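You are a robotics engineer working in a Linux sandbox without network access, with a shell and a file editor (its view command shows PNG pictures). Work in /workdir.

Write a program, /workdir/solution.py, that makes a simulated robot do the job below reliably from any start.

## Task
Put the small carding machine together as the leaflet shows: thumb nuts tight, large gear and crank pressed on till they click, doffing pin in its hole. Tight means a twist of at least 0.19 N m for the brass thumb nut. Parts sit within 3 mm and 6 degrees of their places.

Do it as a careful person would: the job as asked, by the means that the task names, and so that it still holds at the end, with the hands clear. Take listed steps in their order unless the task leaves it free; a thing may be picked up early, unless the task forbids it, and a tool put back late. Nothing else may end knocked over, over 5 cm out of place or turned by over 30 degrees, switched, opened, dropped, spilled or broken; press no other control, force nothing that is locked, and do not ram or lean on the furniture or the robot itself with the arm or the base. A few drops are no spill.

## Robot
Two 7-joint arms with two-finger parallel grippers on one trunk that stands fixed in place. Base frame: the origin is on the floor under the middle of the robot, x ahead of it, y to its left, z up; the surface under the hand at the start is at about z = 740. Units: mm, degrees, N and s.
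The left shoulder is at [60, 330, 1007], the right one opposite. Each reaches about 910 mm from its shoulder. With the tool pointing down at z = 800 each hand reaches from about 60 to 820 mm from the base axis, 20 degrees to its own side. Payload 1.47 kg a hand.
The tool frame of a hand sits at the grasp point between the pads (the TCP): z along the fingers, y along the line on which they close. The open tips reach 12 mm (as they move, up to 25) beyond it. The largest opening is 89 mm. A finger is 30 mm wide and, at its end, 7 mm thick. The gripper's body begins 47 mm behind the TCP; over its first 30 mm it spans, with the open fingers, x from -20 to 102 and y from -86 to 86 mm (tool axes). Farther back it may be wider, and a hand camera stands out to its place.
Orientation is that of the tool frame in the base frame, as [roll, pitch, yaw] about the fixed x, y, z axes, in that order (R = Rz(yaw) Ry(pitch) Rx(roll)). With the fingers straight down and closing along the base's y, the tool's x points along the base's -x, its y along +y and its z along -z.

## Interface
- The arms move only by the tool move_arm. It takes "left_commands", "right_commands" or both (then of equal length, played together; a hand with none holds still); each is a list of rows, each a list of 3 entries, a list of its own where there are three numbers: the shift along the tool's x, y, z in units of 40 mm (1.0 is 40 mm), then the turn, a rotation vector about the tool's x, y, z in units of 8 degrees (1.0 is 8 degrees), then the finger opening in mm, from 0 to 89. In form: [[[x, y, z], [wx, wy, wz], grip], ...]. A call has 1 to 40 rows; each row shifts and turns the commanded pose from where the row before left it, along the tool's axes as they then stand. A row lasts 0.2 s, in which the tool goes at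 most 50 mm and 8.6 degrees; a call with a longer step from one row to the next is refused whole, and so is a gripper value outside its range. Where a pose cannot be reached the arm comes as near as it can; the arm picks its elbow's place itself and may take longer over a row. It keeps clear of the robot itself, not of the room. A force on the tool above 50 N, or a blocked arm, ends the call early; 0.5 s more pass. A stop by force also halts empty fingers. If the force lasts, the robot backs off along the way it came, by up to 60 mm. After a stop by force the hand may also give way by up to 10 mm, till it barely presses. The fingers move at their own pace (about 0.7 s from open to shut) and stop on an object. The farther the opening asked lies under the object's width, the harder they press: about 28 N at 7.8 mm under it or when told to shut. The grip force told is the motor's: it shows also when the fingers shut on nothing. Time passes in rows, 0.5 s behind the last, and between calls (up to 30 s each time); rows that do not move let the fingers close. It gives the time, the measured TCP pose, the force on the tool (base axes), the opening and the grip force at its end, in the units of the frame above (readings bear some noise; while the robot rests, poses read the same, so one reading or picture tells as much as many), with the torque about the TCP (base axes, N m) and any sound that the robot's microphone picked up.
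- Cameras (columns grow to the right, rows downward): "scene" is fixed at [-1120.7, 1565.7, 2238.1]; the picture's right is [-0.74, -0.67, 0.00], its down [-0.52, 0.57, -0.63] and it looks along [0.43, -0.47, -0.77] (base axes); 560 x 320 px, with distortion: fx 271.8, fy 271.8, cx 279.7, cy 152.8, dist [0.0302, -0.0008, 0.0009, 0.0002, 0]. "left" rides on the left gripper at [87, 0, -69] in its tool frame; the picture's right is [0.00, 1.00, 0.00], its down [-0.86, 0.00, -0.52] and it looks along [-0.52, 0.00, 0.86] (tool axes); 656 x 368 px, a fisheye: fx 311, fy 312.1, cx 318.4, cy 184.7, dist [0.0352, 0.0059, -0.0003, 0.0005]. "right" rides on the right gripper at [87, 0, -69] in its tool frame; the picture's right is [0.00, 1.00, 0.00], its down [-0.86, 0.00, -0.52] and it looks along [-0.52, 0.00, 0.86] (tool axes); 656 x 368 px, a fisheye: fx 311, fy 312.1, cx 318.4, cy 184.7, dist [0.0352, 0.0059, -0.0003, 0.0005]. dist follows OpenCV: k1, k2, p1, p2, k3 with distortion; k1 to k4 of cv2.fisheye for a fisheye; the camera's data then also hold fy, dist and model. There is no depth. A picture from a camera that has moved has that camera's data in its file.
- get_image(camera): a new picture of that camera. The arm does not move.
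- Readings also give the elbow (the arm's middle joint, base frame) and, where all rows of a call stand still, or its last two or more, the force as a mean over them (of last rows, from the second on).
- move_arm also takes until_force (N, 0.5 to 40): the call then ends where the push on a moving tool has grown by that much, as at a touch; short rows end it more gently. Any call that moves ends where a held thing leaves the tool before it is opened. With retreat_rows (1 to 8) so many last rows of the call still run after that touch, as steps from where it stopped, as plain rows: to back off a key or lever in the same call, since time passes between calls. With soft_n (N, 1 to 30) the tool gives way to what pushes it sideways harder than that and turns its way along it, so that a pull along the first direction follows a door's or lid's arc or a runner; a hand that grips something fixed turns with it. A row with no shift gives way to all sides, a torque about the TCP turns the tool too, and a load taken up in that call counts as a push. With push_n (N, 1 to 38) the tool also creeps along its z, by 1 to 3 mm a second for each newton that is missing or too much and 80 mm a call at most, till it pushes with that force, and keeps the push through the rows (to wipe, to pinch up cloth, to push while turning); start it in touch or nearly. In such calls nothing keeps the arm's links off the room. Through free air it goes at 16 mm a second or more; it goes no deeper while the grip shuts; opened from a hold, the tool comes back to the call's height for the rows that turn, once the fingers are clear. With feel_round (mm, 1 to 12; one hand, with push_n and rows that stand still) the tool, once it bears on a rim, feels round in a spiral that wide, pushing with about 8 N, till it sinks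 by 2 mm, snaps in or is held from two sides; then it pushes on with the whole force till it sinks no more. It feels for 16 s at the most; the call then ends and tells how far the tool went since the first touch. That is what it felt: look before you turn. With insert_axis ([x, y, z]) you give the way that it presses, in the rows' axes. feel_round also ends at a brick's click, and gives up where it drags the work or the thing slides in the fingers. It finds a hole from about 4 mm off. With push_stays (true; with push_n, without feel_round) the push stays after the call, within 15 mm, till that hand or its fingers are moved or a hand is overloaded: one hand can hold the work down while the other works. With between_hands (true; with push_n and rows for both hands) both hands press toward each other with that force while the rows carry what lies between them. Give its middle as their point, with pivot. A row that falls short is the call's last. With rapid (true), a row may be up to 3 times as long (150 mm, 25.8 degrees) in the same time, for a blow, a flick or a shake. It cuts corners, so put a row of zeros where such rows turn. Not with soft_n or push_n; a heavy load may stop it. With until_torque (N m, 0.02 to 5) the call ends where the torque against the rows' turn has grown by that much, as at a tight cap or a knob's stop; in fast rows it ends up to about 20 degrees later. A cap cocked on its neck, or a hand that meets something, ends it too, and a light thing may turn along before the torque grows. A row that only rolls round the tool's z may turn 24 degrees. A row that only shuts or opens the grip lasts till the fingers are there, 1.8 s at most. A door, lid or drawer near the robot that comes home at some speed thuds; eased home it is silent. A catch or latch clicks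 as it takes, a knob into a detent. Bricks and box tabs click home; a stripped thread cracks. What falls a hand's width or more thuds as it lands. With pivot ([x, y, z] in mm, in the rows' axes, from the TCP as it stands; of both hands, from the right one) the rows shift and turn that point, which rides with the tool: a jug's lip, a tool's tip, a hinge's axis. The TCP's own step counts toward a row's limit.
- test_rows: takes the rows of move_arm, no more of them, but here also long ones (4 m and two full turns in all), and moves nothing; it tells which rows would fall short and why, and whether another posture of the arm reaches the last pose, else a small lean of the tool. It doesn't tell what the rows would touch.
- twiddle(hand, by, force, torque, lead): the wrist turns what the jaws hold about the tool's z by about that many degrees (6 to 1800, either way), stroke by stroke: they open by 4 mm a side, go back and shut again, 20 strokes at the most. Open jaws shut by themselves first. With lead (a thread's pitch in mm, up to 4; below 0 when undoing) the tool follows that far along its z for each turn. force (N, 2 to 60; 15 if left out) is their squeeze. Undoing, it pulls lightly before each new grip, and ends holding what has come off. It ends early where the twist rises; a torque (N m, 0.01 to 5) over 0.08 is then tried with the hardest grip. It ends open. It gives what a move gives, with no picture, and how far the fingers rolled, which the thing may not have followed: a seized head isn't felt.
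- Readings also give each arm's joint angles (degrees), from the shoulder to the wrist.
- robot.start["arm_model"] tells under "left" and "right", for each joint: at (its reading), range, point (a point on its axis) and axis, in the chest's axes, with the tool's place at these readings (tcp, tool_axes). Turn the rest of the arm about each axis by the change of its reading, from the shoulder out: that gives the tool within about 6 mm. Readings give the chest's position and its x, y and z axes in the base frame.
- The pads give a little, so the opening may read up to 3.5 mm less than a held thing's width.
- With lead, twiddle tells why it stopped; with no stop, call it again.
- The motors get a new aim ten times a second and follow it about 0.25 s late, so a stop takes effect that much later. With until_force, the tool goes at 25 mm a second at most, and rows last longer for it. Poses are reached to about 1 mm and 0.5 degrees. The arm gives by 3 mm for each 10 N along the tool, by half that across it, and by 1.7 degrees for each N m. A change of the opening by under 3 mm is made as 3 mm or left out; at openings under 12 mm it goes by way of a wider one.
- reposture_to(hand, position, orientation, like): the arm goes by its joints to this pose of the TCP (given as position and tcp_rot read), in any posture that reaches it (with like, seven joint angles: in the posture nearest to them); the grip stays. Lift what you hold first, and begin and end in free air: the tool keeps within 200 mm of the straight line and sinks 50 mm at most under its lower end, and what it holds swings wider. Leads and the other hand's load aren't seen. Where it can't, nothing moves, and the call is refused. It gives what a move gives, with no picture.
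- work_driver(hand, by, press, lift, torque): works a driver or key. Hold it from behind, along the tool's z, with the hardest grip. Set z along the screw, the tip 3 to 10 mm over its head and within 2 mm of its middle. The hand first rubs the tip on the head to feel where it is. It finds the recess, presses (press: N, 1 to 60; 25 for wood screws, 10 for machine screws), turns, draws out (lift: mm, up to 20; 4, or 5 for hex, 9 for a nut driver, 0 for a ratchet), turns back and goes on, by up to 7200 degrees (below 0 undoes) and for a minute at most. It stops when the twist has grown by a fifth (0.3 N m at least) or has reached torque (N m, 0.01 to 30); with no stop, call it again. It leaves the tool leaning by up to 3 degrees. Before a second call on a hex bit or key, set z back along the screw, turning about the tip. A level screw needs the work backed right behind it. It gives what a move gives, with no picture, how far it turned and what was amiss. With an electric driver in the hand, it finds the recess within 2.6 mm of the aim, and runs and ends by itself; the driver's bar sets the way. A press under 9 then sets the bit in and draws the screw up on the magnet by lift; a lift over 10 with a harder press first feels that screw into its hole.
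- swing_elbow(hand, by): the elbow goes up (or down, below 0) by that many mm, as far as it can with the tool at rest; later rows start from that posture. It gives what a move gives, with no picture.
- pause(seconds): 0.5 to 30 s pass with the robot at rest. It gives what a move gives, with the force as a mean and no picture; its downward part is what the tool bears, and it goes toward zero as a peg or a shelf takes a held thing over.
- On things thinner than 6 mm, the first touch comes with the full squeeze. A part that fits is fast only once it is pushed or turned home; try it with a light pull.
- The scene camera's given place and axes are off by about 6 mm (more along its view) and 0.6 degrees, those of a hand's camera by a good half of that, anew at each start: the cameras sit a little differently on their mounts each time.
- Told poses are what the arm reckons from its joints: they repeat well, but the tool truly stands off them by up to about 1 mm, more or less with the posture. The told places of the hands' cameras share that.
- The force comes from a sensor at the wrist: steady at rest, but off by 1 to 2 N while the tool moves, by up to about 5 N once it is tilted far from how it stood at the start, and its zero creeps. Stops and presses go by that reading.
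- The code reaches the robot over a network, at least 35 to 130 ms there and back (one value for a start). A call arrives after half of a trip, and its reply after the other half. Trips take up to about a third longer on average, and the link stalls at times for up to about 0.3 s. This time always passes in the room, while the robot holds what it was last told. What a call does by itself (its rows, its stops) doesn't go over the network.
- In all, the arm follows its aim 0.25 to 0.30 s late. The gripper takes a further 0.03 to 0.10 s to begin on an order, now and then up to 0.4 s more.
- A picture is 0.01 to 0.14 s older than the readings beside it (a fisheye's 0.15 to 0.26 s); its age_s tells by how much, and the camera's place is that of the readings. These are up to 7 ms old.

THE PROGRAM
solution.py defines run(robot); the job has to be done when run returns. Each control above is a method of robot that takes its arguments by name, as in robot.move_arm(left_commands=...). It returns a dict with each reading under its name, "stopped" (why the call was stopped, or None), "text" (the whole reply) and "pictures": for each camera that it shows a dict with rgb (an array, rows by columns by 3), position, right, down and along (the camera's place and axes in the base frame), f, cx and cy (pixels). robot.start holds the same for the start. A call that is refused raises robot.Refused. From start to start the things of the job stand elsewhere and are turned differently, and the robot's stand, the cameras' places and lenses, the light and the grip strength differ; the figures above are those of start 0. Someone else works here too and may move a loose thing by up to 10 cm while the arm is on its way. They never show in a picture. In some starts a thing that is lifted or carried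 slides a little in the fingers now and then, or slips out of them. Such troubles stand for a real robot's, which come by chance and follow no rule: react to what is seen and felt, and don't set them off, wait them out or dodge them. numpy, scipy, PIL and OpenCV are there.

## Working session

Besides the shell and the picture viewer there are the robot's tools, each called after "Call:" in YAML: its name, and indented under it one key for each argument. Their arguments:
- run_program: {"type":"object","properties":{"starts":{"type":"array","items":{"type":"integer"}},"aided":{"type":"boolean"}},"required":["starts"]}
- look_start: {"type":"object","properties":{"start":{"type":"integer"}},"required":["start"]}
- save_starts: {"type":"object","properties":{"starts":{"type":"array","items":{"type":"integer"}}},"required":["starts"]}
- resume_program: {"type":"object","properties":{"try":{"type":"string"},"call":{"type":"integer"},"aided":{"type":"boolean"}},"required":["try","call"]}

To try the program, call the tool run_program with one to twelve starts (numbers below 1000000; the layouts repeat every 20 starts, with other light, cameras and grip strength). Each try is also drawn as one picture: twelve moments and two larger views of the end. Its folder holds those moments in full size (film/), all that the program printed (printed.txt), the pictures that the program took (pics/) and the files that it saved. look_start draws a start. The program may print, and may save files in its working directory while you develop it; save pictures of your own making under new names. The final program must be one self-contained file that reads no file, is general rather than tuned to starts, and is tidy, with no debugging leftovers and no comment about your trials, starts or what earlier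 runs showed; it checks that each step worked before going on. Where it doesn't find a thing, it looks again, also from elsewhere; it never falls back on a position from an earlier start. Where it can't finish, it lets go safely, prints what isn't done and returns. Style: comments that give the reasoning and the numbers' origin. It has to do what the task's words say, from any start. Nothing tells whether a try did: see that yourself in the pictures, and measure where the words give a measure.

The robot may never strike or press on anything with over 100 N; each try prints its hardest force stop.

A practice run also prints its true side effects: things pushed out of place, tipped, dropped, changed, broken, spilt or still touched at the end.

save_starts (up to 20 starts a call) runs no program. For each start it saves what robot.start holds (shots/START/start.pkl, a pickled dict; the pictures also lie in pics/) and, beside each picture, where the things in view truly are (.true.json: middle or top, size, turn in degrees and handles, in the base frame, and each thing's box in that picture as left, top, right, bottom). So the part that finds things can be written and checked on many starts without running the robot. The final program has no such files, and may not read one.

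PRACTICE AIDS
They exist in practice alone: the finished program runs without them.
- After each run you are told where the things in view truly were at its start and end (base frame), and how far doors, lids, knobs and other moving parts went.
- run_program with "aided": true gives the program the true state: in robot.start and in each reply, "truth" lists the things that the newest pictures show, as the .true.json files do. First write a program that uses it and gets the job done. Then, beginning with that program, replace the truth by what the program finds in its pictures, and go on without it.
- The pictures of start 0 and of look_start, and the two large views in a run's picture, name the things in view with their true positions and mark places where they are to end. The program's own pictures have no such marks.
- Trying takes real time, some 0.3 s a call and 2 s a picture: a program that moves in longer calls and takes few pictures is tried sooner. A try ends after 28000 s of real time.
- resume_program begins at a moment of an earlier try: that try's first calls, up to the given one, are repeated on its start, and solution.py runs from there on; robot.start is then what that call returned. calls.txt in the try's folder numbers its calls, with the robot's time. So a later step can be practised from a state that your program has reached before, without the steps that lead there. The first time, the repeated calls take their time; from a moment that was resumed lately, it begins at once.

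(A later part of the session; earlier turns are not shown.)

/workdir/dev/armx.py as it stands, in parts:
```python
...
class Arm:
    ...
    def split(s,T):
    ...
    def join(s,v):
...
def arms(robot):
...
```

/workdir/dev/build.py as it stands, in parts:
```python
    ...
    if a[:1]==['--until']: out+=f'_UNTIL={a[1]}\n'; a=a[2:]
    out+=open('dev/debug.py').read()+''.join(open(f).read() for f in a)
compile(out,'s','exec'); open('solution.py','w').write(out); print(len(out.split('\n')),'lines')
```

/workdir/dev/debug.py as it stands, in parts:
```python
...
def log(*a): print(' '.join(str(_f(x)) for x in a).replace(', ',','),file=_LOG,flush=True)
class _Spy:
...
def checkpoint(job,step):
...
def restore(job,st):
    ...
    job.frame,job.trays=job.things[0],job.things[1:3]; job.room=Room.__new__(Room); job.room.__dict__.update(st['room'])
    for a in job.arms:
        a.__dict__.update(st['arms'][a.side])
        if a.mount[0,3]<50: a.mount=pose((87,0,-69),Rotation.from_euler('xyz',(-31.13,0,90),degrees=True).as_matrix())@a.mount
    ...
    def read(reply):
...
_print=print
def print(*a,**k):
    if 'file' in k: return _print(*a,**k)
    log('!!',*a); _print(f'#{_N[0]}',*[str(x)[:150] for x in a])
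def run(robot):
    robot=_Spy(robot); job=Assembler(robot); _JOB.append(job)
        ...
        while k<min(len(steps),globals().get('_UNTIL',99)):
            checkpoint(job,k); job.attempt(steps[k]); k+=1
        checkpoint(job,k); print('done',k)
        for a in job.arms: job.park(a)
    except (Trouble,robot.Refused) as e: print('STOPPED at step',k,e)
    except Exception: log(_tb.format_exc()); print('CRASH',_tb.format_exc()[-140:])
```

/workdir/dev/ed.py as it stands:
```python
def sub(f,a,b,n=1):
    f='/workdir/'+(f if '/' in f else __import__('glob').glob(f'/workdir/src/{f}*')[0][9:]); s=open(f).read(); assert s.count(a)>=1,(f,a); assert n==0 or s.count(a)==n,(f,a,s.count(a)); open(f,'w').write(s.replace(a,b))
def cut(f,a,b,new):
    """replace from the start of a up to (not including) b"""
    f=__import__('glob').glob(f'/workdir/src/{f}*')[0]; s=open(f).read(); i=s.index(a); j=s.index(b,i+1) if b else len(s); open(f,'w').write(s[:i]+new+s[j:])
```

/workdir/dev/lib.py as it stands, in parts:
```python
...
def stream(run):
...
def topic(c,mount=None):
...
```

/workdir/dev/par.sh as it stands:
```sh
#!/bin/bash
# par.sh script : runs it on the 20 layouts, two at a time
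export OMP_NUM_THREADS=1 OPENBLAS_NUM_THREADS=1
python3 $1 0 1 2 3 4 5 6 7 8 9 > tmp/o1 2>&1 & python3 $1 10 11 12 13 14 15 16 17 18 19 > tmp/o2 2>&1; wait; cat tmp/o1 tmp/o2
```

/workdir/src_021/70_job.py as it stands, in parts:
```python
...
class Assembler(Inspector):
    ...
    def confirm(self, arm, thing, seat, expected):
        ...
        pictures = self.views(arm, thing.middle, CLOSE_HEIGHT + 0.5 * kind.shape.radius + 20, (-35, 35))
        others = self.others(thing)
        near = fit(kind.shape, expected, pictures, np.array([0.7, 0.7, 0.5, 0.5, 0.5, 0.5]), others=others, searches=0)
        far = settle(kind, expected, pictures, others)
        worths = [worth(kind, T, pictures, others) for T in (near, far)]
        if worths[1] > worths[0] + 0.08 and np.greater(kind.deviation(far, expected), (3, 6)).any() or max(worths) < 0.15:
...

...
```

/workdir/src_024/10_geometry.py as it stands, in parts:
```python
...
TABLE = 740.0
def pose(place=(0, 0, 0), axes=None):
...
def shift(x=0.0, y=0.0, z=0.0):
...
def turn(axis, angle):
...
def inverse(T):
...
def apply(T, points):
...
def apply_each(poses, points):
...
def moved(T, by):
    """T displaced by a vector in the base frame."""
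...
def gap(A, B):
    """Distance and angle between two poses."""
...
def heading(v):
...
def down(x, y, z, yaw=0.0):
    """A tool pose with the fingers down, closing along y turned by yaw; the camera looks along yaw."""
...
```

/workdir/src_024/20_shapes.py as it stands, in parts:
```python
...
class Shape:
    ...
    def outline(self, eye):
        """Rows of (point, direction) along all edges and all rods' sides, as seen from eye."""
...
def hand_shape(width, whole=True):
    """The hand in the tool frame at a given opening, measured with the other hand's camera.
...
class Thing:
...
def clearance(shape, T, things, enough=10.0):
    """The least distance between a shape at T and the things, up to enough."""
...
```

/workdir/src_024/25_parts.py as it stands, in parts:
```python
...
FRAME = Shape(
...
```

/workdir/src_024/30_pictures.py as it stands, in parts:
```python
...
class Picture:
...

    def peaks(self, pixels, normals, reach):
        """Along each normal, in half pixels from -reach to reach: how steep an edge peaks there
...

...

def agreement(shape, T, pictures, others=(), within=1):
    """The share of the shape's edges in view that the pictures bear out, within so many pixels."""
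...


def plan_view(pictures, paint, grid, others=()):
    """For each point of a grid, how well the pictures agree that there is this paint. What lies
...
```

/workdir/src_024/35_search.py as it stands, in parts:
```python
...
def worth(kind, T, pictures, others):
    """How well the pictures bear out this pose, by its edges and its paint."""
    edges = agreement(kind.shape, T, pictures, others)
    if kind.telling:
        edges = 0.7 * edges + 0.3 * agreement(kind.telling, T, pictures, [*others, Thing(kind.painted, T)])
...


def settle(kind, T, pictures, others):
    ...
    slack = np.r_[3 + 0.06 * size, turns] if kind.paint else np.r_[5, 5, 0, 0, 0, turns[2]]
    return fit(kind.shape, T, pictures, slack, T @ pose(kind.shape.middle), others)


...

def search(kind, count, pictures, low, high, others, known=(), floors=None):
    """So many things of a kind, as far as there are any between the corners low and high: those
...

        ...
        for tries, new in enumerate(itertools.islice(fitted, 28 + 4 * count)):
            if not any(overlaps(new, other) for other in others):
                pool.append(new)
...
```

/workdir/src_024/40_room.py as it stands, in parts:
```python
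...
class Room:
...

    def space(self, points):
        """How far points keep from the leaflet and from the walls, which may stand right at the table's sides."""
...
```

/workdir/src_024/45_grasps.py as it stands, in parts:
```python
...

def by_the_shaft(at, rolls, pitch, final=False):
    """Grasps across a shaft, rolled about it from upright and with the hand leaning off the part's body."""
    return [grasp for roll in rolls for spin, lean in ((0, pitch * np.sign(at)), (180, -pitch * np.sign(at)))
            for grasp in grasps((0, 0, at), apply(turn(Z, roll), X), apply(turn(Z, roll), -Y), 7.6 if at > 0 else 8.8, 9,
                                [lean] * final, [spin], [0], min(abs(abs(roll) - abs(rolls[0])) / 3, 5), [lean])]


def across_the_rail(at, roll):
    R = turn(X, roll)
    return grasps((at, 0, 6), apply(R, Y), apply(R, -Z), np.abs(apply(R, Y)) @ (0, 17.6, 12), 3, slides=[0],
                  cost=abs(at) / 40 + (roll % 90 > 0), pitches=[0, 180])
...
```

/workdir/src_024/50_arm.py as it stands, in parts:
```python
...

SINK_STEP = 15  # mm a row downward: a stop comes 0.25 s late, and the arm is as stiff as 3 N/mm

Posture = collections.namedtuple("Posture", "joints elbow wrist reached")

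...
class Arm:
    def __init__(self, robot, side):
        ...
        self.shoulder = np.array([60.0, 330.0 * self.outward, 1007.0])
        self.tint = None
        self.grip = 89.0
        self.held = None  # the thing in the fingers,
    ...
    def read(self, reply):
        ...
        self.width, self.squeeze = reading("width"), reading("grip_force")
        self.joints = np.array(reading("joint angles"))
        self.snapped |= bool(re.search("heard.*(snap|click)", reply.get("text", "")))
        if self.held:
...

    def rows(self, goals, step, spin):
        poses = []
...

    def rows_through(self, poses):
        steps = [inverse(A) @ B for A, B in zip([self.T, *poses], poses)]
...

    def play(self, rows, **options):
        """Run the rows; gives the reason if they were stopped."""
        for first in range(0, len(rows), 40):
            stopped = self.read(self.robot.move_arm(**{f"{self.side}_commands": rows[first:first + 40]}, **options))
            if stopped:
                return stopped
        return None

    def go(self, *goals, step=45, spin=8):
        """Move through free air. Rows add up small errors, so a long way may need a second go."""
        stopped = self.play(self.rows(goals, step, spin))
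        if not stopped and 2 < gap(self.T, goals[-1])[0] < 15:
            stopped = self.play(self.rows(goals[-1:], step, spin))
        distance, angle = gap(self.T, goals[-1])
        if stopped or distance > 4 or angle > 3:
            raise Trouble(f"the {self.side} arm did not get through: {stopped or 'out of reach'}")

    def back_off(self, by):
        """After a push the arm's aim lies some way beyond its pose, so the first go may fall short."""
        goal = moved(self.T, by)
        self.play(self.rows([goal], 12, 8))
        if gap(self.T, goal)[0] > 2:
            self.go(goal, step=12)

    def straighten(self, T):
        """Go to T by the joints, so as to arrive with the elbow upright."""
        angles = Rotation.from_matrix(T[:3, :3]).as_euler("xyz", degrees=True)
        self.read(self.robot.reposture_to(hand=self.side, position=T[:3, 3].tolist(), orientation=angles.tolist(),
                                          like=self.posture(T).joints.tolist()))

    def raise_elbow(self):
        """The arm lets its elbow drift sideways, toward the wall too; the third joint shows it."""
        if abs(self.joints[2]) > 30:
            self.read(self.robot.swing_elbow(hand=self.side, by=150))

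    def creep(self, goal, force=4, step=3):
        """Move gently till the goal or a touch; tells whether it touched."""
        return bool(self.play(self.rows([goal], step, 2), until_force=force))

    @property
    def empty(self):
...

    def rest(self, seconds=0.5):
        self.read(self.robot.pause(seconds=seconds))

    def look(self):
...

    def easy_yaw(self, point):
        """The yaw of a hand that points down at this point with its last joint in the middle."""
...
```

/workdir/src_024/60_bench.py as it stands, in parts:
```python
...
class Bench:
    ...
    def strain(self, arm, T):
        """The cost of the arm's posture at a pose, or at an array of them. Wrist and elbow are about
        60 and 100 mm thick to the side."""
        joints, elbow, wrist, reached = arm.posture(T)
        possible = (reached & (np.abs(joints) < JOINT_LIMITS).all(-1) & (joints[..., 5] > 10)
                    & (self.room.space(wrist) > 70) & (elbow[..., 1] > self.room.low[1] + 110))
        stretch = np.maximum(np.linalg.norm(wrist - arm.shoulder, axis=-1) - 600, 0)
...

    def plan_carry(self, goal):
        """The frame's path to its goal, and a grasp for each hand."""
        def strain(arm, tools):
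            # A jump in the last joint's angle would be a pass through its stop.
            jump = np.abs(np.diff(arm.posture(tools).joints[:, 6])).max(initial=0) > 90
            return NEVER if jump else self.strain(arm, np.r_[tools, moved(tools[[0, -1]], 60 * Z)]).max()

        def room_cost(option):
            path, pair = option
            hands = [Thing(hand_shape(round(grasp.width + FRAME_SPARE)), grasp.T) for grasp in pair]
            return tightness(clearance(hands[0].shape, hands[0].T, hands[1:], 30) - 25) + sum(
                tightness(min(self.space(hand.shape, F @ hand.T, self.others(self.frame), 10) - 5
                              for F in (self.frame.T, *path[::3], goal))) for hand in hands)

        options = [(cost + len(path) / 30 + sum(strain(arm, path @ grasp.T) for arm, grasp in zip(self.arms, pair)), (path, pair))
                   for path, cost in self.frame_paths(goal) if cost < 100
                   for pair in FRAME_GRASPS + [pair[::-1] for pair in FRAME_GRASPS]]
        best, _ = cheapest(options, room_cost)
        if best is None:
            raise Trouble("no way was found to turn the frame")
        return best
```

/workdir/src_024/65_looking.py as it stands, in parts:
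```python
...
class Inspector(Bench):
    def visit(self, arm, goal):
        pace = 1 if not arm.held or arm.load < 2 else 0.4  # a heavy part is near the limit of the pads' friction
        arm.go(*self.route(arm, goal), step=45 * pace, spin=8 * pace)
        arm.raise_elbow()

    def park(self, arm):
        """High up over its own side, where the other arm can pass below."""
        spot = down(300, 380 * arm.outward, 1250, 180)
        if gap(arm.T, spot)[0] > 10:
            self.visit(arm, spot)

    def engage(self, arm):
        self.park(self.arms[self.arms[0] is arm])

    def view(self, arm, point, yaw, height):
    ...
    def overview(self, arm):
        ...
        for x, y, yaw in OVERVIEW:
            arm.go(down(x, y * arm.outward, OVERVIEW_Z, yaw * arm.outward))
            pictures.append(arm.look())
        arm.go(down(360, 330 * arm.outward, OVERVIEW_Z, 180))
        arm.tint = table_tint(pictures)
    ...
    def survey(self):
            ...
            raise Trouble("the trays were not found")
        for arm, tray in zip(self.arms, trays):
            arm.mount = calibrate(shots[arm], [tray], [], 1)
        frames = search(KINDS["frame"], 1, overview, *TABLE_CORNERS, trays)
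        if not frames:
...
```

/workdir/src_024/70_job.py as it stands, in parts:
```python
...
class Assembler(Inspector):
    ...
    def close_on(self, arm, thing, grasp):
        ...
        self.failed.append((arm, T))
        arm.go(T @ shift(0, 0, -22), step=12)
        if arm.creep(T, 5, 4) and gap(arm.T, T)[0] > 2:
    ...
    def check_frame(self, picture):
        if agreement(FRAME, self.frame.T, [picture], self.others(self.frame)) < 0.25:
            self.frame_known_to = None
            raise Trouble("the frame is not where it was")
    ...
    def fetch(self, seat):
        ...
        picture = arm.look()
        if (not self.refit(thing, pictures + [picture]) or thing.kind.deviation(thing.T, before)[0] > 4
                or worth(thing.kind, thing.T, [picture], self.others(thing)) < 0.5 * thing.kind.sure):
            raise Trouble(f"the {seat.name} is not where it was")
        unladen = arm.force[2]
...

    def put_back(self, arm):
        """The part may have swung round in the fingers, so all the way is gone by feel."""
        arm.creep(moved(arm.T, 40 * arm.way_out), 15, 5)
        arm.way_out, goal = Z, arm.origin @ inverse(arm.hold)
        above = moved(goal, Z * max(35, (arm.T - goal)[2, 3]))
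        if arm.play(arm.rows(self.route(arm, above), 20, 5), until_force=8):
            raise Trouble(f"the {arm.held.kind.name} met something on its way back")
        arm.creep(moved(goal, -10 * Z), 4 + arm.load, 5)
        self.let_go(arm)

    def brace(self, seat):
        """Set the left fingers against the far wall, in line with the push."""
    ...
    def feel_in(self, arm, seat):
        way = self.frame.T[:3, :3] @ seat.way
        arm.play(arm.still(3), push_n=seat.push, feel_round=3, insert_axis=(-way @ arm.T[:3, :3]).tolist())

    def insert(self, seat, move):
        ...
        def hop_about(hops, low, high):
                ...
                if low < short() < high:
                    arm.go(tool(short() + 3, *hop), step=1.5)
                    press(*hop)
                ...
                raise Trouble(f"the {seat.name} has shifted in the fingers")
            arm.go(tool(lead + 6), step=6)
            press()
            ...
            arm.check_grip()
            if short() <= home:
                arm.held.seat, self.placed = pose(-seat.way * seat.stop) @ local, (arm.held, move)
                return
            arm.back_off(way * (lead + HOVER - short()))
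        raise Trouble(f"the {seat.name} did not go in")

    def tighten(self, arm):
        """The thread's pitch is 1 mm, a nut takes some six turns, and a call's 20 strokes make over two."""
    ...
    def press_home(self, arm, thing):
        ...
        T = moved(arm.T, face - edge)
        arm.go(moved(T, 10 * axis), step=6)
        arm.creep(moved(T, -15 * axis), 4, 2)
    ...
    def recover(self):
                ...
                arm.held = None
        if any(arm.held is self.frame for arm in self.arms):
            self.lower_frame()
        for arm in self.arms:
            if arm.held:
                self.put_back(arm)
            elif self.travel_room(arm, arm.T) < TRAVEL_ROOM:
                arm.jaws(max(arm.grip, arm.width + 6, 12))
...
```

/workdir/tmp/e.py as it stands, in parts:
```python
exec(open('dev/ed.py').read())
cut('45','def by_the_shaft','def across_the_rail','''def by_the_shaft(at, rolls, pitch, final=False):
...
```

```bash
cd /workdir && cat > tmp/e1.py <<'E'
exec(open('dev/ed.py').read())
# --- arm
sub('50','''SINK_STEP = 15  # mm a row downward: a stop comes 0.25 s late, and the arm is as stiff as 3 N/mm
''','''SINK_STEP = 15  # mm a row downward: a stop comes 0.25 s late, and the arm is as stiff as 3 N/mm
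ELBOW_RADIUS, ELBOW_DRIFT = 120, 10  # mm: how far the elbow stands out, and how far it may wander in a row
''')
sub('50','''        self.tint = None
''','''        self.wall = 500  # how far out the room may end on its side; a cautious guess till it is seen
        self.tint = None
''')
sub('50','''        self.joints = np.array(reading("joint angles"))
''','''        self.joints, self.elbow = np.array(reading("joint angles")), np.array(reading("elbow"))
''')
cut('50','    def rows(self, goals','    def rows_through','''    def poses(self, goals, step, spin):
        """A pose for each row; one of rest at each goal keeps the corners sharp."""
        return [T for start, goal in zip([self.T, *goals], goals) for T in self.path(start, goal, step, spin) + [goal]]

''')
cut('50','    def play(self','    def straighten','''    def play(self, rows, **options):
        """Run the rows; gives the reason if they were stopped."""
        for first in range(0, len(rows), 40):
            stopped = self.read(self.robot.move_arm(**{f"{self.side}_commands": rows[first:first + 40]}, **options))
            if stopped:
                return stopped
        return None

    def move(self, goal, step, spin=8, **options):
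        return self.play(self.rows_through(self.poses([goal], step, spin)), **options)

    def arrive(self, goal, step, stopped):
        """Rows add up small errors, so a move may need a second go."""
        if not stopped and 2 < gap(self.T, goal)[0] < 15:
            stopped = self.move(goal, step)
        distance, angle = gap(self.T, goal)
        if stopped or distance > 4 or angle > 3:
            raise Trouble(f"the {self.side} arm did not get through: {stopped or 'out of reach'}")

    def go(self, goal, step):
        """A short move through free air."""
        self.arrive(goal, step, self.move(goal, step))

    def travel(self, goals, step=45, spin=8, **options):
        """A long move through free air. The arm lets its elbow wander sideways, so it goes in stages
        that can't take the elbow to the wall, and is set upright when that comes near."""
        def elbow_room():
            return self.wall - ELBOW_RADIUS - self.outward * self.elbow[1]

        poses, stopped = self.poses(goals, step, spin), None
        while poses and not stopped:
            count = max(int(elbow_room() / ELBOW_DRIFT), 2)
            stopped, poses = self.play(self.rows_through(poses[:count]), **options), poses[count:]
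            if not stopped and elbow_room() < 30 and self.outward * (self.elbow - self.posture(self.T).elbow)[1] > 15:
                self.straighten(self.T)
        self.arrive(goals[-1], step, stopped)
        if abs(self.joints[2]) > 35:
            self.read(self.robot.swing_elbow(hand=self.side, by=150))
            self.rest()

    def back_off(self, by):
        """After a push the arm's aim lies some way beyond its pose, so the first go may fall short."""
        goal = moved(self.T, by)
        self.move(goal, 12)
        if gap(self.T, goal)[0] > 2:
            self.go(goal, 12)

''')
cut('50','    def raise_elbow','    def creep','')
sub('50','''                                          like=self.posture(T).joints.tolist()))
''','''                                          like=self.posture(T).joints.tolist()))
        self.rest()
''')
sub('50','return bool(self.play(self.rows([goal], step, 2), until_force=force))','return bool(self.move(goal, step, 2, until_force=force))')
sub('50','''    def rest(self, seconds=0.5):
        self.read(self.robot.pause(seconds=seconds))
''','''    def rest(self):
        """Let the tool come to rest, as a picture is up to 0.26 s older than the readings."""
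        self.read(self.robot.pause(seconds=0.5))
''')
sub('50','''    def easy_yaw(self''','''    def limbs(self, tools):
        """Points along the forearm and the hand, for an array of tool poses."""
        _, elbow, wrist, _ = self.posture(tools)
        share = np.linspace(0, 1, 6)[:, None, None]
        return np.concatenate([elbow + share * (wrist - elbow), tools[:, :3, 3] - share * HAND_LENGTH * tools[:, :3, 2]])

    def easy_yaw(self''')
# --- bench
sub('60','''Wrist and elbow are about
        60 and 100 mm thick to the side."""''','''The wrist stands out by
        about 60 mm."""''')
sub('60','(elbow[..., 1] > self.room.low[1] + 110))','(arm.outward * elbow[..., 1] < arm.wall - ELBOW_RADIUS - 25))')
sub('60','''        def room_cost(option):
            path, pair = option
''','''        def crossing(path, pair):
            """Hands and forearms are some 100 mm thick."""
            left, right = (arm.limbs(path @ grasp.T) for arm, grasp in zip(self.arms, pair))
            return tightness((np.linalg.norm(left[:, None] - right, axis=-1).min() - 110) / 10)

        def room_cost(option):
            path, pair = option
''')
sub('60','''            return tightness(clearance(hands[0].shape, hands[0].T, hands[1:], 30) - 25) + sum(''','''            return crossing(path, pair) + tightness(clearance(hands[0].shape, hands[0].T, hands[1:], 30) - 25) + sum(''')
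# --- looking
cut('65','    def visit(','    def engage','''    def visit(self, arm, goal):
        pace = 1 if not arm.held or arm.load < 2 else 0.6  # a heavy part is near the limit of the pads' friction
        arm.travel(self.route(arm, goal), 45 * pace, 8 * pace)

    def park(self, arm):
        """High up over its own side, where the other arm can pass below. There is room here to undo a
        turn of the whole shoulder, which the arm may make when its upper arm passes upright."""
        spot = down(300, 380 * arm.outward, 1250, 180)
        if gap(arm.T, spot)[0] > 10:
            self.visit(arm, spot)
        if abs(arm.joints[2]) > 60:
            arm.straighten(spot)

''')
sub('65','arm.go(down(x, y * arm.outward, OVERVIEW_Z, yaw * arm.outward))','arm.straighten(down(x, y * arm.outward, OVERVIEW_Z, yaw * arm.outward))')
sub('65','arm.go(down(360, 330 * arm.outward, OVERVIEW_Z, 180))','arm.straighten(down(360, 330 * arm.outward, OVERVIEW_Z, 180))')
sub('65','''        for arm, tray in zip(self.arms, trays):
            self.engage(arm)
            shots[arm] += [''','''        self.arms[0].wall, self.arms[1].wall = self.room.high[1], -self.room.low[1]
        for arm, tray in zip(self.arms, trays):
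            self.engage(arm)
            shots[arm] += [''')
sub('70','arm.go(T @ shift(0, 0, -22), step=12)','arm.go(T @ shift(0, 0, -22), 12)')
sub('70','arm.go(tool(short() + 3, *hop), step=1.5)','arm.go(tool(short() + 3, *hop), 1.5)')
sub('70','arm.go(tool(lead + 6), step=6)','arm.go(tool(lead + 6), 6)')
sub('70','arm.go(moved(T, 10 * axis), step=6)','arm.go(moved(T, 10 * axis), 6)')
sub('dev/debug.py','''    for a in job.arms:
        a.__dict__''','''    job.arms[0].wall,job.arms[1].wall=job.room.high[1],-job.room.low[1]
    for a in job.arms:
        a.__dict__''')
E
python3 tmp/e1.py; grep -n "\.rows(\|\.go(" src/*; sed -n 80,140p dev/lib.py; cat tmp/p.py; grep -h "^room" runs/024*/log.txt | sort | uniq -c
```

```text
src/50_arm.py:147:            self.go(goal, 12)
src/70_job.py:25:        arm.go(T @ shift(0, 0, -22), 12)
src/70_job.py:168:        if arm.play(arm.rows(self.route(arm, above), 20, 5), until_force=8):
src/70_job.py:220:                    arm.go(tool(short() + 3, *hop), 1.5)
src/70_job.py:232:            arm.go(tool(lead + 6), 6)
src/70_job.py:263:        arm.go(moved(T, 10 * axis), 6)
def dataset(i):
    P=[topic(c) for c in stream(SETS[i])[:20]]; d=glob.glob(f'/workdir/runs/{SETS[i]}')[0]
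    for s in('left','right'):
        Q=[p for p in P if p.side==s]; t=table_tint(Q[:5 if SETS[i]>'018' else 4])
        for p in Q: p.tint=t
    return [p for p in P if p.side=='left'],[p for p in P if p.side=='right'],pickle.load(open(d+'/truth.pkl','rb'))
KIND=dict(frame=('FRAME',0),block=('BLOCK',0),pan=('PAN',0),roller=('ROLLER',0),drum=('DRUM',0),rail=('RAIL',0),post=('POST',0),gear=('SMALL_GEAR',0),packing=('BRUSH',0),pin=('PIN',0),nut=('NUT',0))
def truth_things(tr):
    out=[]
    for t in tr:
        k=[k for k in KIND if k in t['name']][0]; sh=globals()[KIND[k][0]]; R=turn(Z,t['yaw'])
        if k in('roller','drum'): R=R@turn(X,90)
        th=Thing(sh,pose(t['centre'])@R@pose(-sh.middle)); th.name=dict(packing='brush',gear='small gear').get(k,k); th.tilt=t['tilt']; out.append(th)
    get=lambda n:[t for t in tr if n in t['name']][0]
    pan,drum=get('pan'),get('drum')
    out.append(Thing(TRAY,standing(*pan['centre'][:2],740,pan['yaw']+90)@shift(-110.4,70.6,0)))
    out.append(Thing(TRAY,standing(*drum['centre'][:2],740,drum['yaw']+90)@shift(-64,58.5,0)))
    out[0].T[2,3]=740; out[-1].name=out[-2].name='tray'
    return out
def calibrated(i):
    L,R,tr=dataset(i); c=pickle.load(open('/workdir/tmp/cal.pkl','rb'))[i]; th=truth_things(tr)
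    for t,(n,T) in zip(th,c['things']): t.T=T
    for p in L+R: p.remount(newmount(c[p.side]))
    return L,R,th
exec(open('dev/lib.py').read())
import time,types
def bench(i,place=True):
    st=pickle.load(open(f'shots/{i}/start.pkl','rb')); b=Assembler(types.SimpleNamespace(start=st)); c=pickle.load(open(f'tmp/full{i}.pkl','rb'))
    for a in b.arms: a.T=down(300,380*a.outward,1250,180)
    b.things=[Thing(KINDS[k].shape,KINDS[k].levelled(T),KINDS[k],w) for k,T,w in c['things']]; b.frame=b.things[0]; b.trays=b.things[1:3]
    b.room=Room.__new__(Room); b.room.__dict__.update(c['room'])
    if place: b.frame.T=b.frame_place()
    return b
if __name__=='__main__' and len(sys.argv)>1:
  for i in map(int,sys.argv[1:]):
    b=bench(i,False); out=[]; t0=time.time()
    G=b.frame_place(); out.append(f'{b.frame.T[:2,3].round()} {heading(b.frame.T[:3,0]):.0f}>{G[:2,3].round()} {heading(G[:3,0]):.0f}')
    if not np.less(gap(G,b.frame.T),(15,6)).all():
        try: b.plan_carry(G)
        except Trouble: out.append('NOCARRY')
    b.frame.T=G
    for seat in SEATS:
        plans=[(b.plan_direct(t,seat),t) for t in b.loose(seat.name)]
        (m,c),t=min(plans,key=lambda p:p[0][1])
        for k in range(3):
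            t1=time.time(); m,c=b.plan_next(t,seat)
            if m and m.grasp.final: out.append(f'{seat.name[:2]}{m.arm.side[0]}{c:.0f}' if c>4.5 or k or (m.arm.side=='right')!=(seat.name[:2] in 'drrosmlacr') else '.'); break
            out.append(f'{seat.name[:2].upper()}[t{angle_between(t.T[2,:3],t.kind.rests[0][2,:3]):.0f}'+(f' {m.arm.side[0]}{c:.0f} {tilt_of(t.T@m.grasp.T):.0f}>{tilt_of(m.goal@m.grasp.put):.0f} {m.goal[0,3]:.0f},{m.goal[1,3]:.0f}' if m else ' NONE')+f' {time.time()-t1:.0f}s]')
            if not m: break
            t.T=m.goal
        t.seat=seat.T; b.move_frame(b.frame.T)
    print(i,' '.join(out).replace('. ','.'),round(time.time()-t0),flush=True)
      1 room [225.0,-625.0] [1045.0,630.0] 670.0
      1 room [280.0,-625.0] [1095.0,630.0] 710.0
      4 room [280.0,-625.0] [1095.0,630.0] 740.0
      1 room [280.0,-675.0] [1095.0,580.0] 740.0
      1 room [325.0,-625.0] [1140.0,630.0] 805.0
      1 room [330.0,-775.0] [1145.0,485.0] 810.0
      1 room [375.0,-725.0] [1145.0,550.0] 835.0
```

```bash
cd /workdir && cat > tmp/e2.py <<'E'
exec(open('dev/ed.py').read())
sub('50','''        self.wall = 500  # how far out the room may end on its side; a cautious guess till it is seen
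''','')
sub('50','''    def travel(self, goals, step=45, spin=8, **options):
        """A long move through free air. The arm lets its elbow wander sideways, so it goes in stages
        that can't take the elbow to the wall, and is set upright when that comes near."""
        def elbow_room():
            return self.wall - ELBOW_RADIUS - self.outward * self.elbow[1]

''','''    def travel(self, goals, room, step, spin, **options):
        """A long move through free air. The arm lets its elbow wander sideways, so it goes in stages
        that can't take the elbow to the wall, and is set upright when that comes near."""
''')
sub('50','int(elbow_room() / ELBOW_DRIFT)','int(room.for_elbow(self.elbow) / ELBOW_DRIFT)')
sub('50','if not stopped and elbow_room() < 30 and self.outward * (self.elbow - self.posture(self.T).elbow)[1] > 15:','if not stopped and room.for_elbow(self.elbow) < 30 and self.elbow[1] < self.posture(self.T).elbow[1] - 15:')
sub('50','''ELBOW_RADIUS, ELBOW_DRIFT = 120, 10  # mm: how far the elbow stands out, and how far it may wander in a row
''','''ELBOW_DRIFT = 10  # mm by which the elbow may wander in a row
''')
sub('40','''    def space(self, points):''','''    def for_elbow(self, elbow):
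        """How far an elbow, which stands out by 120 mm, keeps from the wall at the table's right end."""
        return elbow[..., 1] - self.low[1] - 120

    def space(self, points):''')
sub('60','(arm.outward * elbow[..., 1] < arm.wall - ELBOW_RADIUS - 25))','(self.room.for_elbow(elbow) > 25))')
sub('65','''        self.arms[0].wall, self.arms[1].wall = self.room.high[1], -self.room.low[1]
''','')
sub('65','arm.travel(self.route(arm, goal), 45 * pace, 8 * pace)','arm.travel(self.route(arm, goal), self.room, 45 * pace, 8 * pace)')
sub('dev/debug.py','''    job.arms[0].wall,job.arms[1].wall=job.room.high[1],-job.room.low[1]
''','')
# put back
cut('70','    def put_back(','    def brace','''    def put_back(self, arm):
        """The part may have swung round in the fingers, so all the way is gone by feel."""
        arm.creep(moved(arm.T, 40 * arm.way_out), 15, 5)
        arm.check_grip()
        arm.way_out, goal = Z, arm.origin @ inverse(arm.hold)
        arm.travel(self.route(arm, moved(goal, Z * max(35, (arm.T - goal)[2, 3]))), self.room, 20, 5, until_force=8)
        arm.creep(moved(goal, -10 * Z), 4 + arm.load, 5)
        arm.check_grip()
        self.let_go(arm)

''')
# frame check
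sub('70','''        if agreement(FRAME, self.frame.T, [picture], self.others(self.frame)) < 0.25:
''','''        """In place, half of its edges or more are borne out; chance does so for a third."""
        others = self.others(self.frame)
        if picture.shows_enough(self.frame, others) and agreement(FRAME, self.frame.T, [picture], others, 2.5) < 0.36:
''')
sub('70','''        if (not self.refit(thing, pictures + [picture]) or thing.kind.deviation(thing.T, before)[0] > 4
                or worth(thing.kind, thing.T, [picture], self.others(thing)) < 0.5 * thing.kind.sure):
''','''        others = self.others(thing)
        if (not self.refit(thing, pictures + [picture]) or thing.kind.deviation(thing.T, before)[0] > 4
                or picture.shows_enough(thing, others) and worth(thing.kind, thing.T, [picture], others) < 0.5 * thing.kind.sure):
''')
sub('30','''    def peaks(self''','''    def shows_enough(self, thing, others):
        """Whether enough of a thing's edges are in view to tell if it is there."""
        return len(self.outline(thing.shape, thing.T, others)[0]) > 40

    def peaks(self''')
# feel_round may drag
sub('70','''        way = self.frame.T[:3, :3] @ seat.way
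        arm.play(arm.still(3), push_n=seat.push, feel_round=3, insert_axis=(-way @ arm.T[:3, :3]).tolist())
''','''        way, start = self.frame.T[:3, :3] @ seat.way, arm.T
        arm.play(arm.still(3), push_n=seat.push, feel_round=3, insert_axis=(-way @ arm.T[:3, :3]).tolist())
        if np.linalg.norm(np.cross((arm.T - start)[:3, 3], way)) > 2.5:  # it may have dragged the frame along
            self.frame_known_to = None
''')
sub('70','''            if short() <= home:
''','''            if short() <= home:
                if seat.name == "pan":  # drawn against the end board, its front can't stay on the lip there
                    arm.creep(tool(0, -2), 3, 1)
''')
sub('70','''            arm.back_off(way * (lead + HOVER - short()))
''','''            arm.back_off(way * (lead + HOVER - short()))
            if self.frame_known_to is None:
                break
''')
sub('70','''        if any(arm.held is self.frame for arm in self.arms):
            self.lower_frame()
        for arm in self.arms:
            if arm.held:
                self.put_back(arm)
''','''        if any(arm.held is self.frame for arm in self.arms):
            self.lower_frame()
        for arm in self.arms:
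            if arm.held:
                self.put_back(arm)
''')
E
python3 tmp/e2.py; cat > tmp/vis.py <<'E'
exec(open('dev/lib.py').read())
import re
for run in ['024_start102','024_start104','024_start107','024_start109']:
    S=stream(run); L=open(f'runs/{run}/log.txt').read().split('\n'); out=[]
    last=None
    for l in L:
        m=re.search(r'image \w+ P(\d+)',l)
        if m: last=int(m.group(1))
        m=re.match(r'refit (.*) True <\[([^\]]*)\].* w [\d.]+ \[[\d.]+,[\d.]+,([\d.]+)\]$',l)
        if m:
            c=S[last]; p=topic(c); th=[Thing(KINDS[n].shape,T) for n,T,s in c['things']]; at=np.array(eval(m.group(2)))
            t=min((t for t,(n,_,_) in zip(th,c['things']) if n==m.group(1)),key=lambda t:np.linalg.norm(t.T[:3,3]-at))
            out.append(f"{m.group(1)[:3]} {len(p.outline(t.shape,t.T,[o for o in th if o is not t])[0])}/{m.group(3)}")
    print(run,' '.join(out))
E
python3 tmp/vis.py
```

```text
024_start102 blo 184/0.58 blo 126/0.41 blo 114/0.43 blo 203/0.51 blo 184/0.6 blo 184/0.55 pan 211/0.6 dru 97/0.24 rol 89/0.45 rol 90/0.28 rai 138/0.68 rai 139/0.65 nut 143/0.56 nut 143/0.62 nut 144/0.57 nut 144/0.64 sma 163/0.55 lar 223/0.66 cra 131/0.4 pos 90/0.55 pos 89/0.51 bru 153/0.36 pin 95/0.44
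024_start104 blo 184/0.59 blo 184/0.56 blo 154/0.35 blo 152/0.53 blo 204/0.6 blo 205/0.56 pan 262/0.62 dru 98/0.35 rol 91/0.38 rol 121/0.39 rol 175/0.33 rol 90/0.34 rai 138/0.66 rai 138/0.47 nut 143/0.66 nut 144/0.48 nut 144/0.55 nut 144/0.51 sma 163/0.56 lar 225/0.57 cra 134/0.4 pos 99/0.45 pos 100/0.58 bru 153/0.32 pin 96/0.44
024_start107 blo 204/0.6 blo 204/0.5 blo 72/0.49 blo 203/0.63 pan 233/0.52 dru 97/0.39 rol 87/0.37 rai 142/0.61 rai 140/0.5 nut 144/0.63 nut 57/0.64 nut 143/0.57 nut 143/0.62 nut 147/0.63 nut 143/0.57 nut 143/0.59 nut 143/0.66 sma 163/0.51 lar 221/0.66 cra 130/0.35 pos 102/0.61 pos 101/0.56 bru 153/0.58 pin 97/0.39
024_start109 blo 204/0.62 blo 204/0.57 blo 204/0.63 blo 0/0.0 blo 0/0.0 blo 0/0.0
```

```bash
cd /workdir && cat > tmp/e3.py <<'E'
exec(open('dev/ed.py').read())
sub('70','< 0.5 * thing.kind.sure)','< 0.4 * thing.kind.sure)')
cut('30','def agreement(','def plan_view','''def agreement(shape, T, pictures, others=(), within=1, least=0):
    """The share of the shape's edges in view that the pictures bear out, within so many pixels. If
    fewer points than least are in view, the rest count against it."""
    found = [np.zeros(3)]
    for picture in pictures:
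        _, _, pixels, normals = picture.outline(shape, T, others)
        if len(pixels):
            offsets, steepness = picture.find_edges(pixels, normals, 2 * within)
            found.append(np.minimum(steepness / CLEAR_EDGE, 1) * np.exp(-(offsets / within) ** 2))
    found = np.concatenate(found)
    return found.sum() / max(len(found), least)


''')
sub('35','''    """How well the pictures bear out this pose, by its edges and its paint."""
    edges = agreement(kind.shape, T, pictures, others)
''','''    """How well the pictures bear out this pose, by its edges and its paint. A small part in full view
    shows about 100 edge points; a glimpse of a few may match by chance."""
    edges = agreement(kind.shape, T, pictures, others, least=min(45 * len(pictures), 100))
''')
sub('35','''    return fit(kind.shape, T, pictures, slack, T @ pose(kind.shape.middle), others)
''','''    pivot = T @ pose(kind.shape.middle)
    found = fit(kind.shape, T, pictures, slack, pivot, others)
    # Views from one side leave the depth loose. A fit that has sunk into the table or a tray went astray.
    trays = [other for other in others if other.shape is TRAY]
    if min(apply(found, kind.shape.skin)[:, 2].min() - TABLE, clearance(kind.shape, found, trays, 0)) < -2:
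        return max(found, fit(kind.shape, T, pictures, slack / 4, pivot, others),
                   key=lambda T: worth(kind, T, pictures, others) - 0.1 * (T is found))
    return found
''')
sub('35','''def search(kind''','''def toppling(thing, others):
    """Whether it is a post or pin that stands upright without a hole to stand in."""
    return (thing.shape in (POST, PIN) and abs(thing.T[2, 2]) > 0.9
            and clearance(thing.shape, thing.T, [other for other in others if other.shape in (RACK, RAIL)]) > 2)


def search(kind''')
sub('35','if not any(overlaps(new, other) for other in others):','if not toppling(new, others) and not any(overlaps(new, other) for other in others):')
cut('45','def by_the_shaft','def across_the_rail','''def by_the_shaft(at, rolls, pitch, final=False):
    """Grasps across a shaft, rolled about it from upright and with the hand leaning off the part's body.
    The deeper the shaft lies between the pads, the further it can sag before it runs off them."""
    return [grasp for roll in rolls for spin, lean in ((0, pitch * np.sign(at)), (180, -pitch * np.sign(at)))
            for depth in (17, 13, 9)
            for grasp in grasps((0, 0, at), apply(turn(Z, roll), X), apply(turn(Z, roll), -Y), 7.6 if at > 0 else 8.8, depth,
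                                [lean] * final, [spin], [0], min(abs(abs(roll) - abs(rolls[0])) / 3, 5) + (17 - depth) / 5, [lean])]


''')
sub('dev/debug.py','def run(robot):','''_RNG=np.random.default_rng(); _DROPPED=set()
def _drops():
    tr=Arm.travel
    def travel(s,goals,room,step,spin,**o):
        t=s.held
        if t and not o and t.seat is None and t.kind.name!='frame' and id(t) not in _DROPPED:
            _DROPPED.add(id(t))
            if _RNG.random()<_DROP.get(t.kind.name,_DROP['']):
                P=s.poses(goals,step,spin); k=int(_RNG.integers(1,len(P)+1)); P=(P+[P[-1]]*3)[:k+2]
                while len(P)>8: s.play(s.rows_through(P[:6])); P=P[6:]
                R=s.rows_through(P)
                for r in R[-3:]: r[2]=min(89,s.width+14)
                s.play(R); s.rest(); log('!! DROP',t.kind.name,t.T,'in frame',apply(inverse(_JOB[0].frame.T),t.middle)); s.jaws(0)
                raise Trouble('dropped '+t.kind.name)
        return tr(s,goals,room,step,spin,**o)
    Arm.travel=travel
def run(robot):
    if '_DROP' in globals(): _drops()''')
sub('dev/debug.py','''            checkpoint(job,k); job.attempt(steps[k]); k+=1
''','''            checkpoint(job,k)
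            try: job.attempt(steps[k])
            except Trouble as e:
                if '_DROP' not in globals() or k<10: raise
                print('SKIPPED step',k,e); job.recover()
            k+=1
''')
sub('dev/debug.py',"log('!!',*a); _print(f'#{_N[0]}',*[str(x)[:150] for x in a])","log('!!',*a)\n    if '_DROP' not in globals() or 'Trying' not in str(a[0]): _print(f'#{_N[0]}',*[str(x).replace('Trying again, as the ','')[:90] for x in a])")
E
python3 tmp/e3.py; echo "_DROP={'':0.45,'drum':0.15,'block':0.3}" > dev/drop.py; time dev/par.sh tmp/p.py
```

```text
0 [530.-68.] -17>[490. 60.] 0 .....drr9 .............. 19
1 [516.101.] 49>[530.140.] -5 .....drr8 ......NU[t20 l9 7>15 410,595 23s] nul0 ..CR[t0 r9 0>0 386,-85 3s] crr3 .... 42
2 [553.  4.] -34>[520. 80.] -5 .....drr8 .............. 18
3 [434.  3.] -162>[445. 60.] 5 .....drr9 .........crr5 .... 21
4 [ 534.-183.] 7>[520.-60.] -5 ..blr4 ..drr10 ......nur6 ...por3 ... 21
5 [528. 85.] -89>[525.130.] -5 ...BL[t0 l6 0>0 395,590 6s] bll0 .drr8 ......NU[t43 l19 21>45 615,-50 4s] nul0 ..CR[t89 r29 3>0 362,-26 30s] CR[t90 l19 15>65 627,-71 13s] crr3 .... 71
6 [495.-62.] -179>[470. 20.] 5 ...BL[t0 l8 0>0 440,450 2s] bll0 .drr9 ......nur11 ....... 37
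7 [482. 31.] -27>[480. 50.] 0 ...BL[t0 l7 0>0 560,515 3s] bll1 .drr8 .............. 26
8 [463. 38.] -88>[460. 40.] 5 .....drr9 ......nur14 ....... 24
9 [ 603.-133.] -24>[560.-20.] 0 .....drr10 ......NU[t44 l24 21>45 480,-180 23s] nur1 ....... 44
10 [507. -6.] -170>[495. 70.] 0 ...BL[t7 l6 7>0 415,545 2s] bll0 .drr8 ......NU[t46 l14 1>45 575,545 2s] nul0 ..CR[t90 r22 15>65 636,-83 8s] crr3 .... 32
11 [484. 39.] -45>[485. 60.] 0 .....drr8 ..RA[t23 l10 5>20 515,545 4s] ral0 ........... 30
12 [576.-98.] 18>[550.-20.] 0 .....drr10 .....NU[t49 l16 63>15 480,380 13s] nul0 NU[t48 l19 18>30 480,-180 14s] nur1 ....... 45
13 [543. 14.] 1>[510. 10.] 0 ...blr5 .drr9 .....NU[t25 l9 14>15 470,450 15s] nul0 NU[t90 r21 60>30 470,-170 11s] nur0 ....... 43
14 [495.-57.] -19>[485. 60.] 0 .....drr9 ......NU[t23 l11 7>30 415,490 4s] nul0 ....... 24
15 [477.-10.] -178>[485. 60.] 0 .....drr8 .....nul10 nur17 ....... 33
16 [ 589.-103.] -120>[560.-20.] 0 NOCARRY ...BL[t0 l8 0>0 520,395 4s] bll0 .drr10 ......NU[t90 r28 60>30 580,-205 6s] nur1 ....... 33
17 [514. 83.] 10>[514. 83.] 10 .....drr9 ......NU[t34 l16 11>45 340,595 11s] nul0 ....... 30
18 [ 504.-118.] 140>[480.-20.] 0 .....drr10 .............. 36
19 [462.131.] -161>[455.130.] 5 NOCARRY .....drr8 .............. 27
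real	5m33.557s
user	10m44.420s
sys	0m4.349s
```

```bash
cd /workdir && cat > tmp/c2.py <<'E'
import sys; A=sys.argv[1:]; sys.argv=sys.argv[:1]
exec(open('tmp/p.py').read())
for i in map(int,A):
    b=bench(i,False); G=b.frame_place(); print(i,b.frame.T[:2,3].round(),round(heading(b.frame.T[:3,0])),G[:2,3],round(heading(G[:3,0])),b.room.low)
    for path,cost in b.frame_paths(G):
        print(' path',len(path),round(cost,1))
        for pair in FRAME_GRASPS+[p[::-1] for p in FRAME_GRASPS]:
            st=[]
            for arm,g in zip(b.arms,pair):
                tools=path@g.T; jump=np.abs(np.diff(arm.posture(tools).joints[:,6])).max(initial=0)>90
                st.append(NEVER if jump else b.strain(arm,np.r_[tools,moved(tools[[0,-1]],60*Z)]).max())
            if sum(st)<NEVER:
                l,r=(arm.limbs(path@g.T) for arm,g in zip(b.arms,pair)); d=np.linalg.norm(l[:,None]-r,axis=-1).min((0,1))
                print('   ',pair[0].T[:2,3].round(),pair[1].T[:2,3].round(),np.round(st,1),d.min().round(),d[[0,-1]].round())
E
python3 tmp/c2.py 16 19 6 3 15
```

```text
16 [ 589. -103.] -120 [560. -20.] 0 [ 380. -725.]
 path 40 0.6
    [-70. -61.] [95. 61.] [3.5 4.5] 22.0 [205.  22.]
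    [-70. -61.] [95. 61.] [3.5 2.1] 22.0 [205.  22.]
 path 69 0.6
19 [462. 131.] -161 [455. 130.] 5 [ 225. -525.]
 path 49 0.3
    [-125.   61.] [115. -61.] [2.  3.6] 101.0 [101. 236.]
    [-70.  61.] [ 95. -61.] [1.8 3.9] 69.0 [ 69. 194.]
    [ 95. -61.] [-70.  61.] [1.7 6.6] 16.0 [178.  63.]
 path 56 0.3
    [-70.  61.] [ 95. -61.] [2.6 7.3] 16.0 [ 69. 194.]
    [115. -61.] [-125.   61.] [2.4 6.7] 88.0 [202.  89.]
    [ 95. -61.] [-70.  61.] [2.4 5.3] 59.0 [178.  63.]
6 [495. -62.] -179 [470.  20.] 5 [ 280. -670.]
 path 51 0.4
    [-70. -61.] [95. 61.] [3.5 2.5] 9.0 [194.  34.]
    [-70.  61.] [ 95. -61.] [3.7 1.8] 12.0 [ 33. 181.]
    [148.   0.] [-147.    0.] [2.2 1.8] 149.0 [149. 170.]
    [115.  61.] [-125.  -61.] [2.5 2.5] 55.0 [ 55. 227.]
    [115. -61.] [-125.   61.] [2.7 3. ] 80.0 [202.  80.]
    [95. 61.] [-70. -61.] [2.5 2.4] 50.0 [ 52. 189.]
    [ 95. -61.] [-70.  61.] [2.2 2.9] 41.0 [177.  44.]
 path 54 0.4
    [-147.    0.] [148.   0.] [2.5 1.6] 134.0 [173. 145.]
    [-125.  -61.] [115.  61.] [2.4 3.5] 52.0 [230.  52.]
    [-70. -61.] [95. 61.] [2.3 2.6] 34.0 [194.  34.]
    [-70.  61.] [ 95. -61.] [5.1 3. ] 33.0 [ 33. 181.]
    [115. -61.] [-125.   61.] [6.2 1.7] 6.0 [202.  80.]
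    [95. 61.] [-70. -61.] [5.4 2.6] 14.0 [ 52. 189.]
    [ 95. -61.] [-70.  61.] [4.7 1.9] 15.0 [177.  44.]
3 [434.   3.] -162 [445.  60.] 5 [ 225. -620.]
 path 48 2.9
    [-147.    0.] [148.   0.] [2.7 1.2] 165.0 [229. 165.]
    [-125.  -61.] [115.  61.] [1.8 5.8] 66.0 [254.  66.]
    [-125.   61.] [115. -61.] [1.4 2.6] 128.0 [128. 225.]
    [-70. -61.] [95. 61.] [1.6 4.9] 33.0 [205.  33.]
    [-70.  61.] [ 95. -61.] [1.2 2.5] 89.0 [ 89. 188.]
    [148.   0.] [-147.    0.] [3.9 3. ] 22.0 [130. 168.]
    [115.  61.] [-125.  -61.] [3.4 2.6] 21.0 [ 60. 220.]
    [115. -61.] [-125.   61.] [3.4 2.9] 26.0 [182.  91.]
    [95. 61.] [-70. -61.] [2.5 2. ] 10.0 [ 64. 185.]
    [ 95. -61.] [-70.  61.] [2.5 3.3] 18.0 [164.  56.]
 path 60 3.2
    [-147.    0.] [148.   0.] [3.7 3. ] 24.0 [229. 165.]
    [-125.  -61.] [115.  61.] [3.8 3.7] 22.0 [254.  66.]
    [-125.   61.] [115. -61.] [3.8 2.1] 27.0 [128. 225.]
    [-70. -61.] [95. 61.] [1.4 2.9] 7.0 [205.  33.]
    [-70.  61.] [ 95. -61.] [2.  2.2] 20.0 [ 89. 188.]
    [115.  61.] [-125.  -61.] [2.7 3.7] 60.0 [ 60. 220.]
    [95. 61.] [-70. -61.] [2.6 2.8] 61.0 [ 64. 185.]
    [ 95. -61.] [-70.  61.] [2.1 3.3] 55.0 [164.  56.]
15 [477. -10.] -178 [485.  60.] 0 [ 275. -575.]
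 path 49 0.4
    [-147.    0.] [148.   0.] [1.8 1.9] 165.0 [174. 169.]
    [-125.   61.] [115. -61.] [3.  2.5] 67.0 [ 67. 230.]
    [-70. -61.] [95. 61.] [2.4 5.7] 25.0 [191.  25.]
    [-70.  61.] [ 95. -61.] [1.9 2.5] 45.0 [ 45. 191.]
    [148.   0.] [-147.    0.] [1.9 5.1] 16.0 [160. 141.]
    [115.  61.] [-125.  -61.] [2.  4.3] 11.0 [ 56. 206.]
    [115. -61.] [-125.   61.] [1.7 4.7] 8.0 [212.  64.]
    [95. 61.] [-70. -61.] [1.5 2. ] 0.0 [ 46. 178.]
    [ 95. -61.] [-70.  61.] [1.8 3.4] 6.0 [183.  48.]
 path 50 0.4
    [-147.    0.] [148.   0.] [1.9 5.3] 15.0 [174. 169.]
    [-125.   61.] [115. -61.] [2.3 4. ] 6.0 [ 67. 230.]
    [-70. -61.] [95. 61.] [1.9 3.7] 9.0 [191.  25.]
    [-70.  61.] [ 95. -61.] [2.5 3.1] 8.0 [ 45. 191.]
    [148.   0.] [-147.    0.] [2.2 2.2] 141.0 [160. 141.]
    [115.  61.] [-125.  -61.] [2.9 2.7] 56.0 [ 56. 206.]
    [115. -61.] [-125.   61.] [2.4 2.8] 62.0 [212.  64.]
    [95. 61.] [-70. -61.] [2.9 2.2] 46.0 [ 46. 178.]
    [ 95. -61.] [-70.  61.] [2.4 2.7] 41.0 [183.  48.]
```

```bash
cd /workdir && cat > tmp/e4.py <<'E'
exec(open('dev/ed.py').read())
cut('60','    def plan_carry',None,'''    def plan_carry(self, goal):
        """The frame's path to its goal, and a grasp for each hand. Where the arms would cross on the
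        way, the path ends early on a free spot, from which the frame is taken anew."""
        def strain(arm, tools):
            # A jump in the last joint's angle would be a pass through its stop.
            jump = np.abs(np.diff(arm.posture(tools).joints[:, 6])).max(initial=0) > 90
            return NEVER if jump else self.strain(arm, np.r_[tools, moved(tools[[0, -1]], 60 * Z)]).max()

        def further(option):
            path, pair = option
            left, right = (arm.limbs(path @ grasp.T) for arm, grasp in zip(self.arms, pair))
            apart = np.linalg.norm(left[:, None] - right, axis=-1).min() - 110  # the limbs' thickness
            cost = tightness(apart / 10) + sum(strain(arm, path @ grasp.T) for arm, grasp in zip(self.arms, pair))
            hands = [Thing(hand_shape(round(grasp.width + FRAME_SPARE)), grasp.T) for grasp in pair]
            return cost if cost == NEVER else cost + sum(
                tightness(min(self.space(hand.shape, F @ hand.T, self.others(self.frame), 10) - 5
                              for F in (self.frame.T, *path[::3], moved(path[-1], -FRAME_LIFT * Z)))) for hand in hands)

        low, paths = self.distances(0, self.others(self.frame)), []
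        for path, cost in self.frame_paths(goal):
            outlines = apply_each(path, FOOTPRINT)
            free = np.minimum(low(outlines), self.room.inset(outlines) + 10).min(1) > 8
            paths += [(cost + len(path) / 30, path)] + [
                (cost + 40 + gap(path[k], goal)[1] / 10, path[:k + 1]) for k in range(len(path) // 4, len(path) - 1) if free[k]]
        best, _ = cheapest([(cost, (path, pair)) for cost, path in paths if cost < 100
                            for pair in FRAME_GRASPS + [pair[::-1] for pair in FRAME_GRASPS]], further)
        if best is None:
            raise Trouble("no way was found to turn the frame")
        return best
''')
E
python3 tmp/e4.py; cat > tmp/c2.py <<'E'
import sys; A=sys.argv[1:]; sys.argv=sys.argv[:1]
exec(open('tmp/p.py').read())
for i in map(int,A):
    b=bench(i,False); out=f'{i} {b.frame.T[:2,3].round()} {heading(b.frame.T[:3,0]):.0f}'; t0=time.time()
    for k in range(4):
        G=b.frame_place()
        if np.less(gap(G,b.frame.T),(15,6)).all(): break
        try: path,pair=b.plan_carry(G)
        except Trouble: out+=' NOCARRY'; break
        l,r=(arm.limbs(path@g.T) for arm,g in zip(b.arms,pair)); d=np.linalg.norm(l[:,None]-r,axis=-1).min()
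        b.frame.T=moved(path[-1],-FRAME_LIFT*Z); out+=f' > {b.frame.T[:2,3].round()} {heading(b.frame.T[:3,0]):.0f} (x{pair[0].T[0,3]:.0f} d{d:.0f})'
    print(out,round(time.time()-t0),flush=True)
E
dev/par.sh tmp/c2.py
```

```text
0 [530. -68.] -17 > [490.  62.] 0 (x-125 d230) 1
1 [516. 101.] 49 > [526. 141.] -5 (x115 d163) 1
2 [553.   4.] -34 > [523.  84.] -5 (x-70 d193) 1
3 [434.   3.] -162 > [444.  63.] 5 (x-125 d128) 5
4 [ 534. -183.] 7 > [524. -63.] -5 (x-125 d144) 1
5 [528.  85.] -89 > [528. 135.] -5 (x-70 d196) 5
6 [495. -62.] -179 > [475.  18.] 5 (x-147 d134) 5
7 [482.  31.] -27 > [482.  51.] 0 (x-125 d227) 1
8 [463.  38.] -88 > [463.  38.] 5 (x-125 d218) 6
9 [ 603. -133.] -24 > [563. -23.] 0 (x-70 d178) 1
10 [507.  -6.] -170 > [497.  74.] 0 (x148 d119) 6
11 [484.  39.] -45 > [484.  59.] 0 (x-125 d228) 1
12 [576. -98.] 18 > [546. -18.] 0 (x95 d183) 1
13 [543.  14.] 1 > [513.  14.] -0 (x-70 d181) 1
14 [495. -57.] -19 > [485.  63.] 0 (x-125 d231) 1
15 [477. -10.] -178 > [487.  60.] -0 (x-147 d165) 5
16 [ 589. -103.] -120 > [559. -93.] -19 (x-147 d177) > [559. -23.] 0 (x-70 d168) 12
17 [514.  83.] 10 0
18 [ 504. -118.] 140 > [484. -18.] 0 (x115 d147) 6
19 [462. 131.] -161 > [452. 101.] -3 (x-147 d193) > [452. 111.] 5 (x-70 d193) 16
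```

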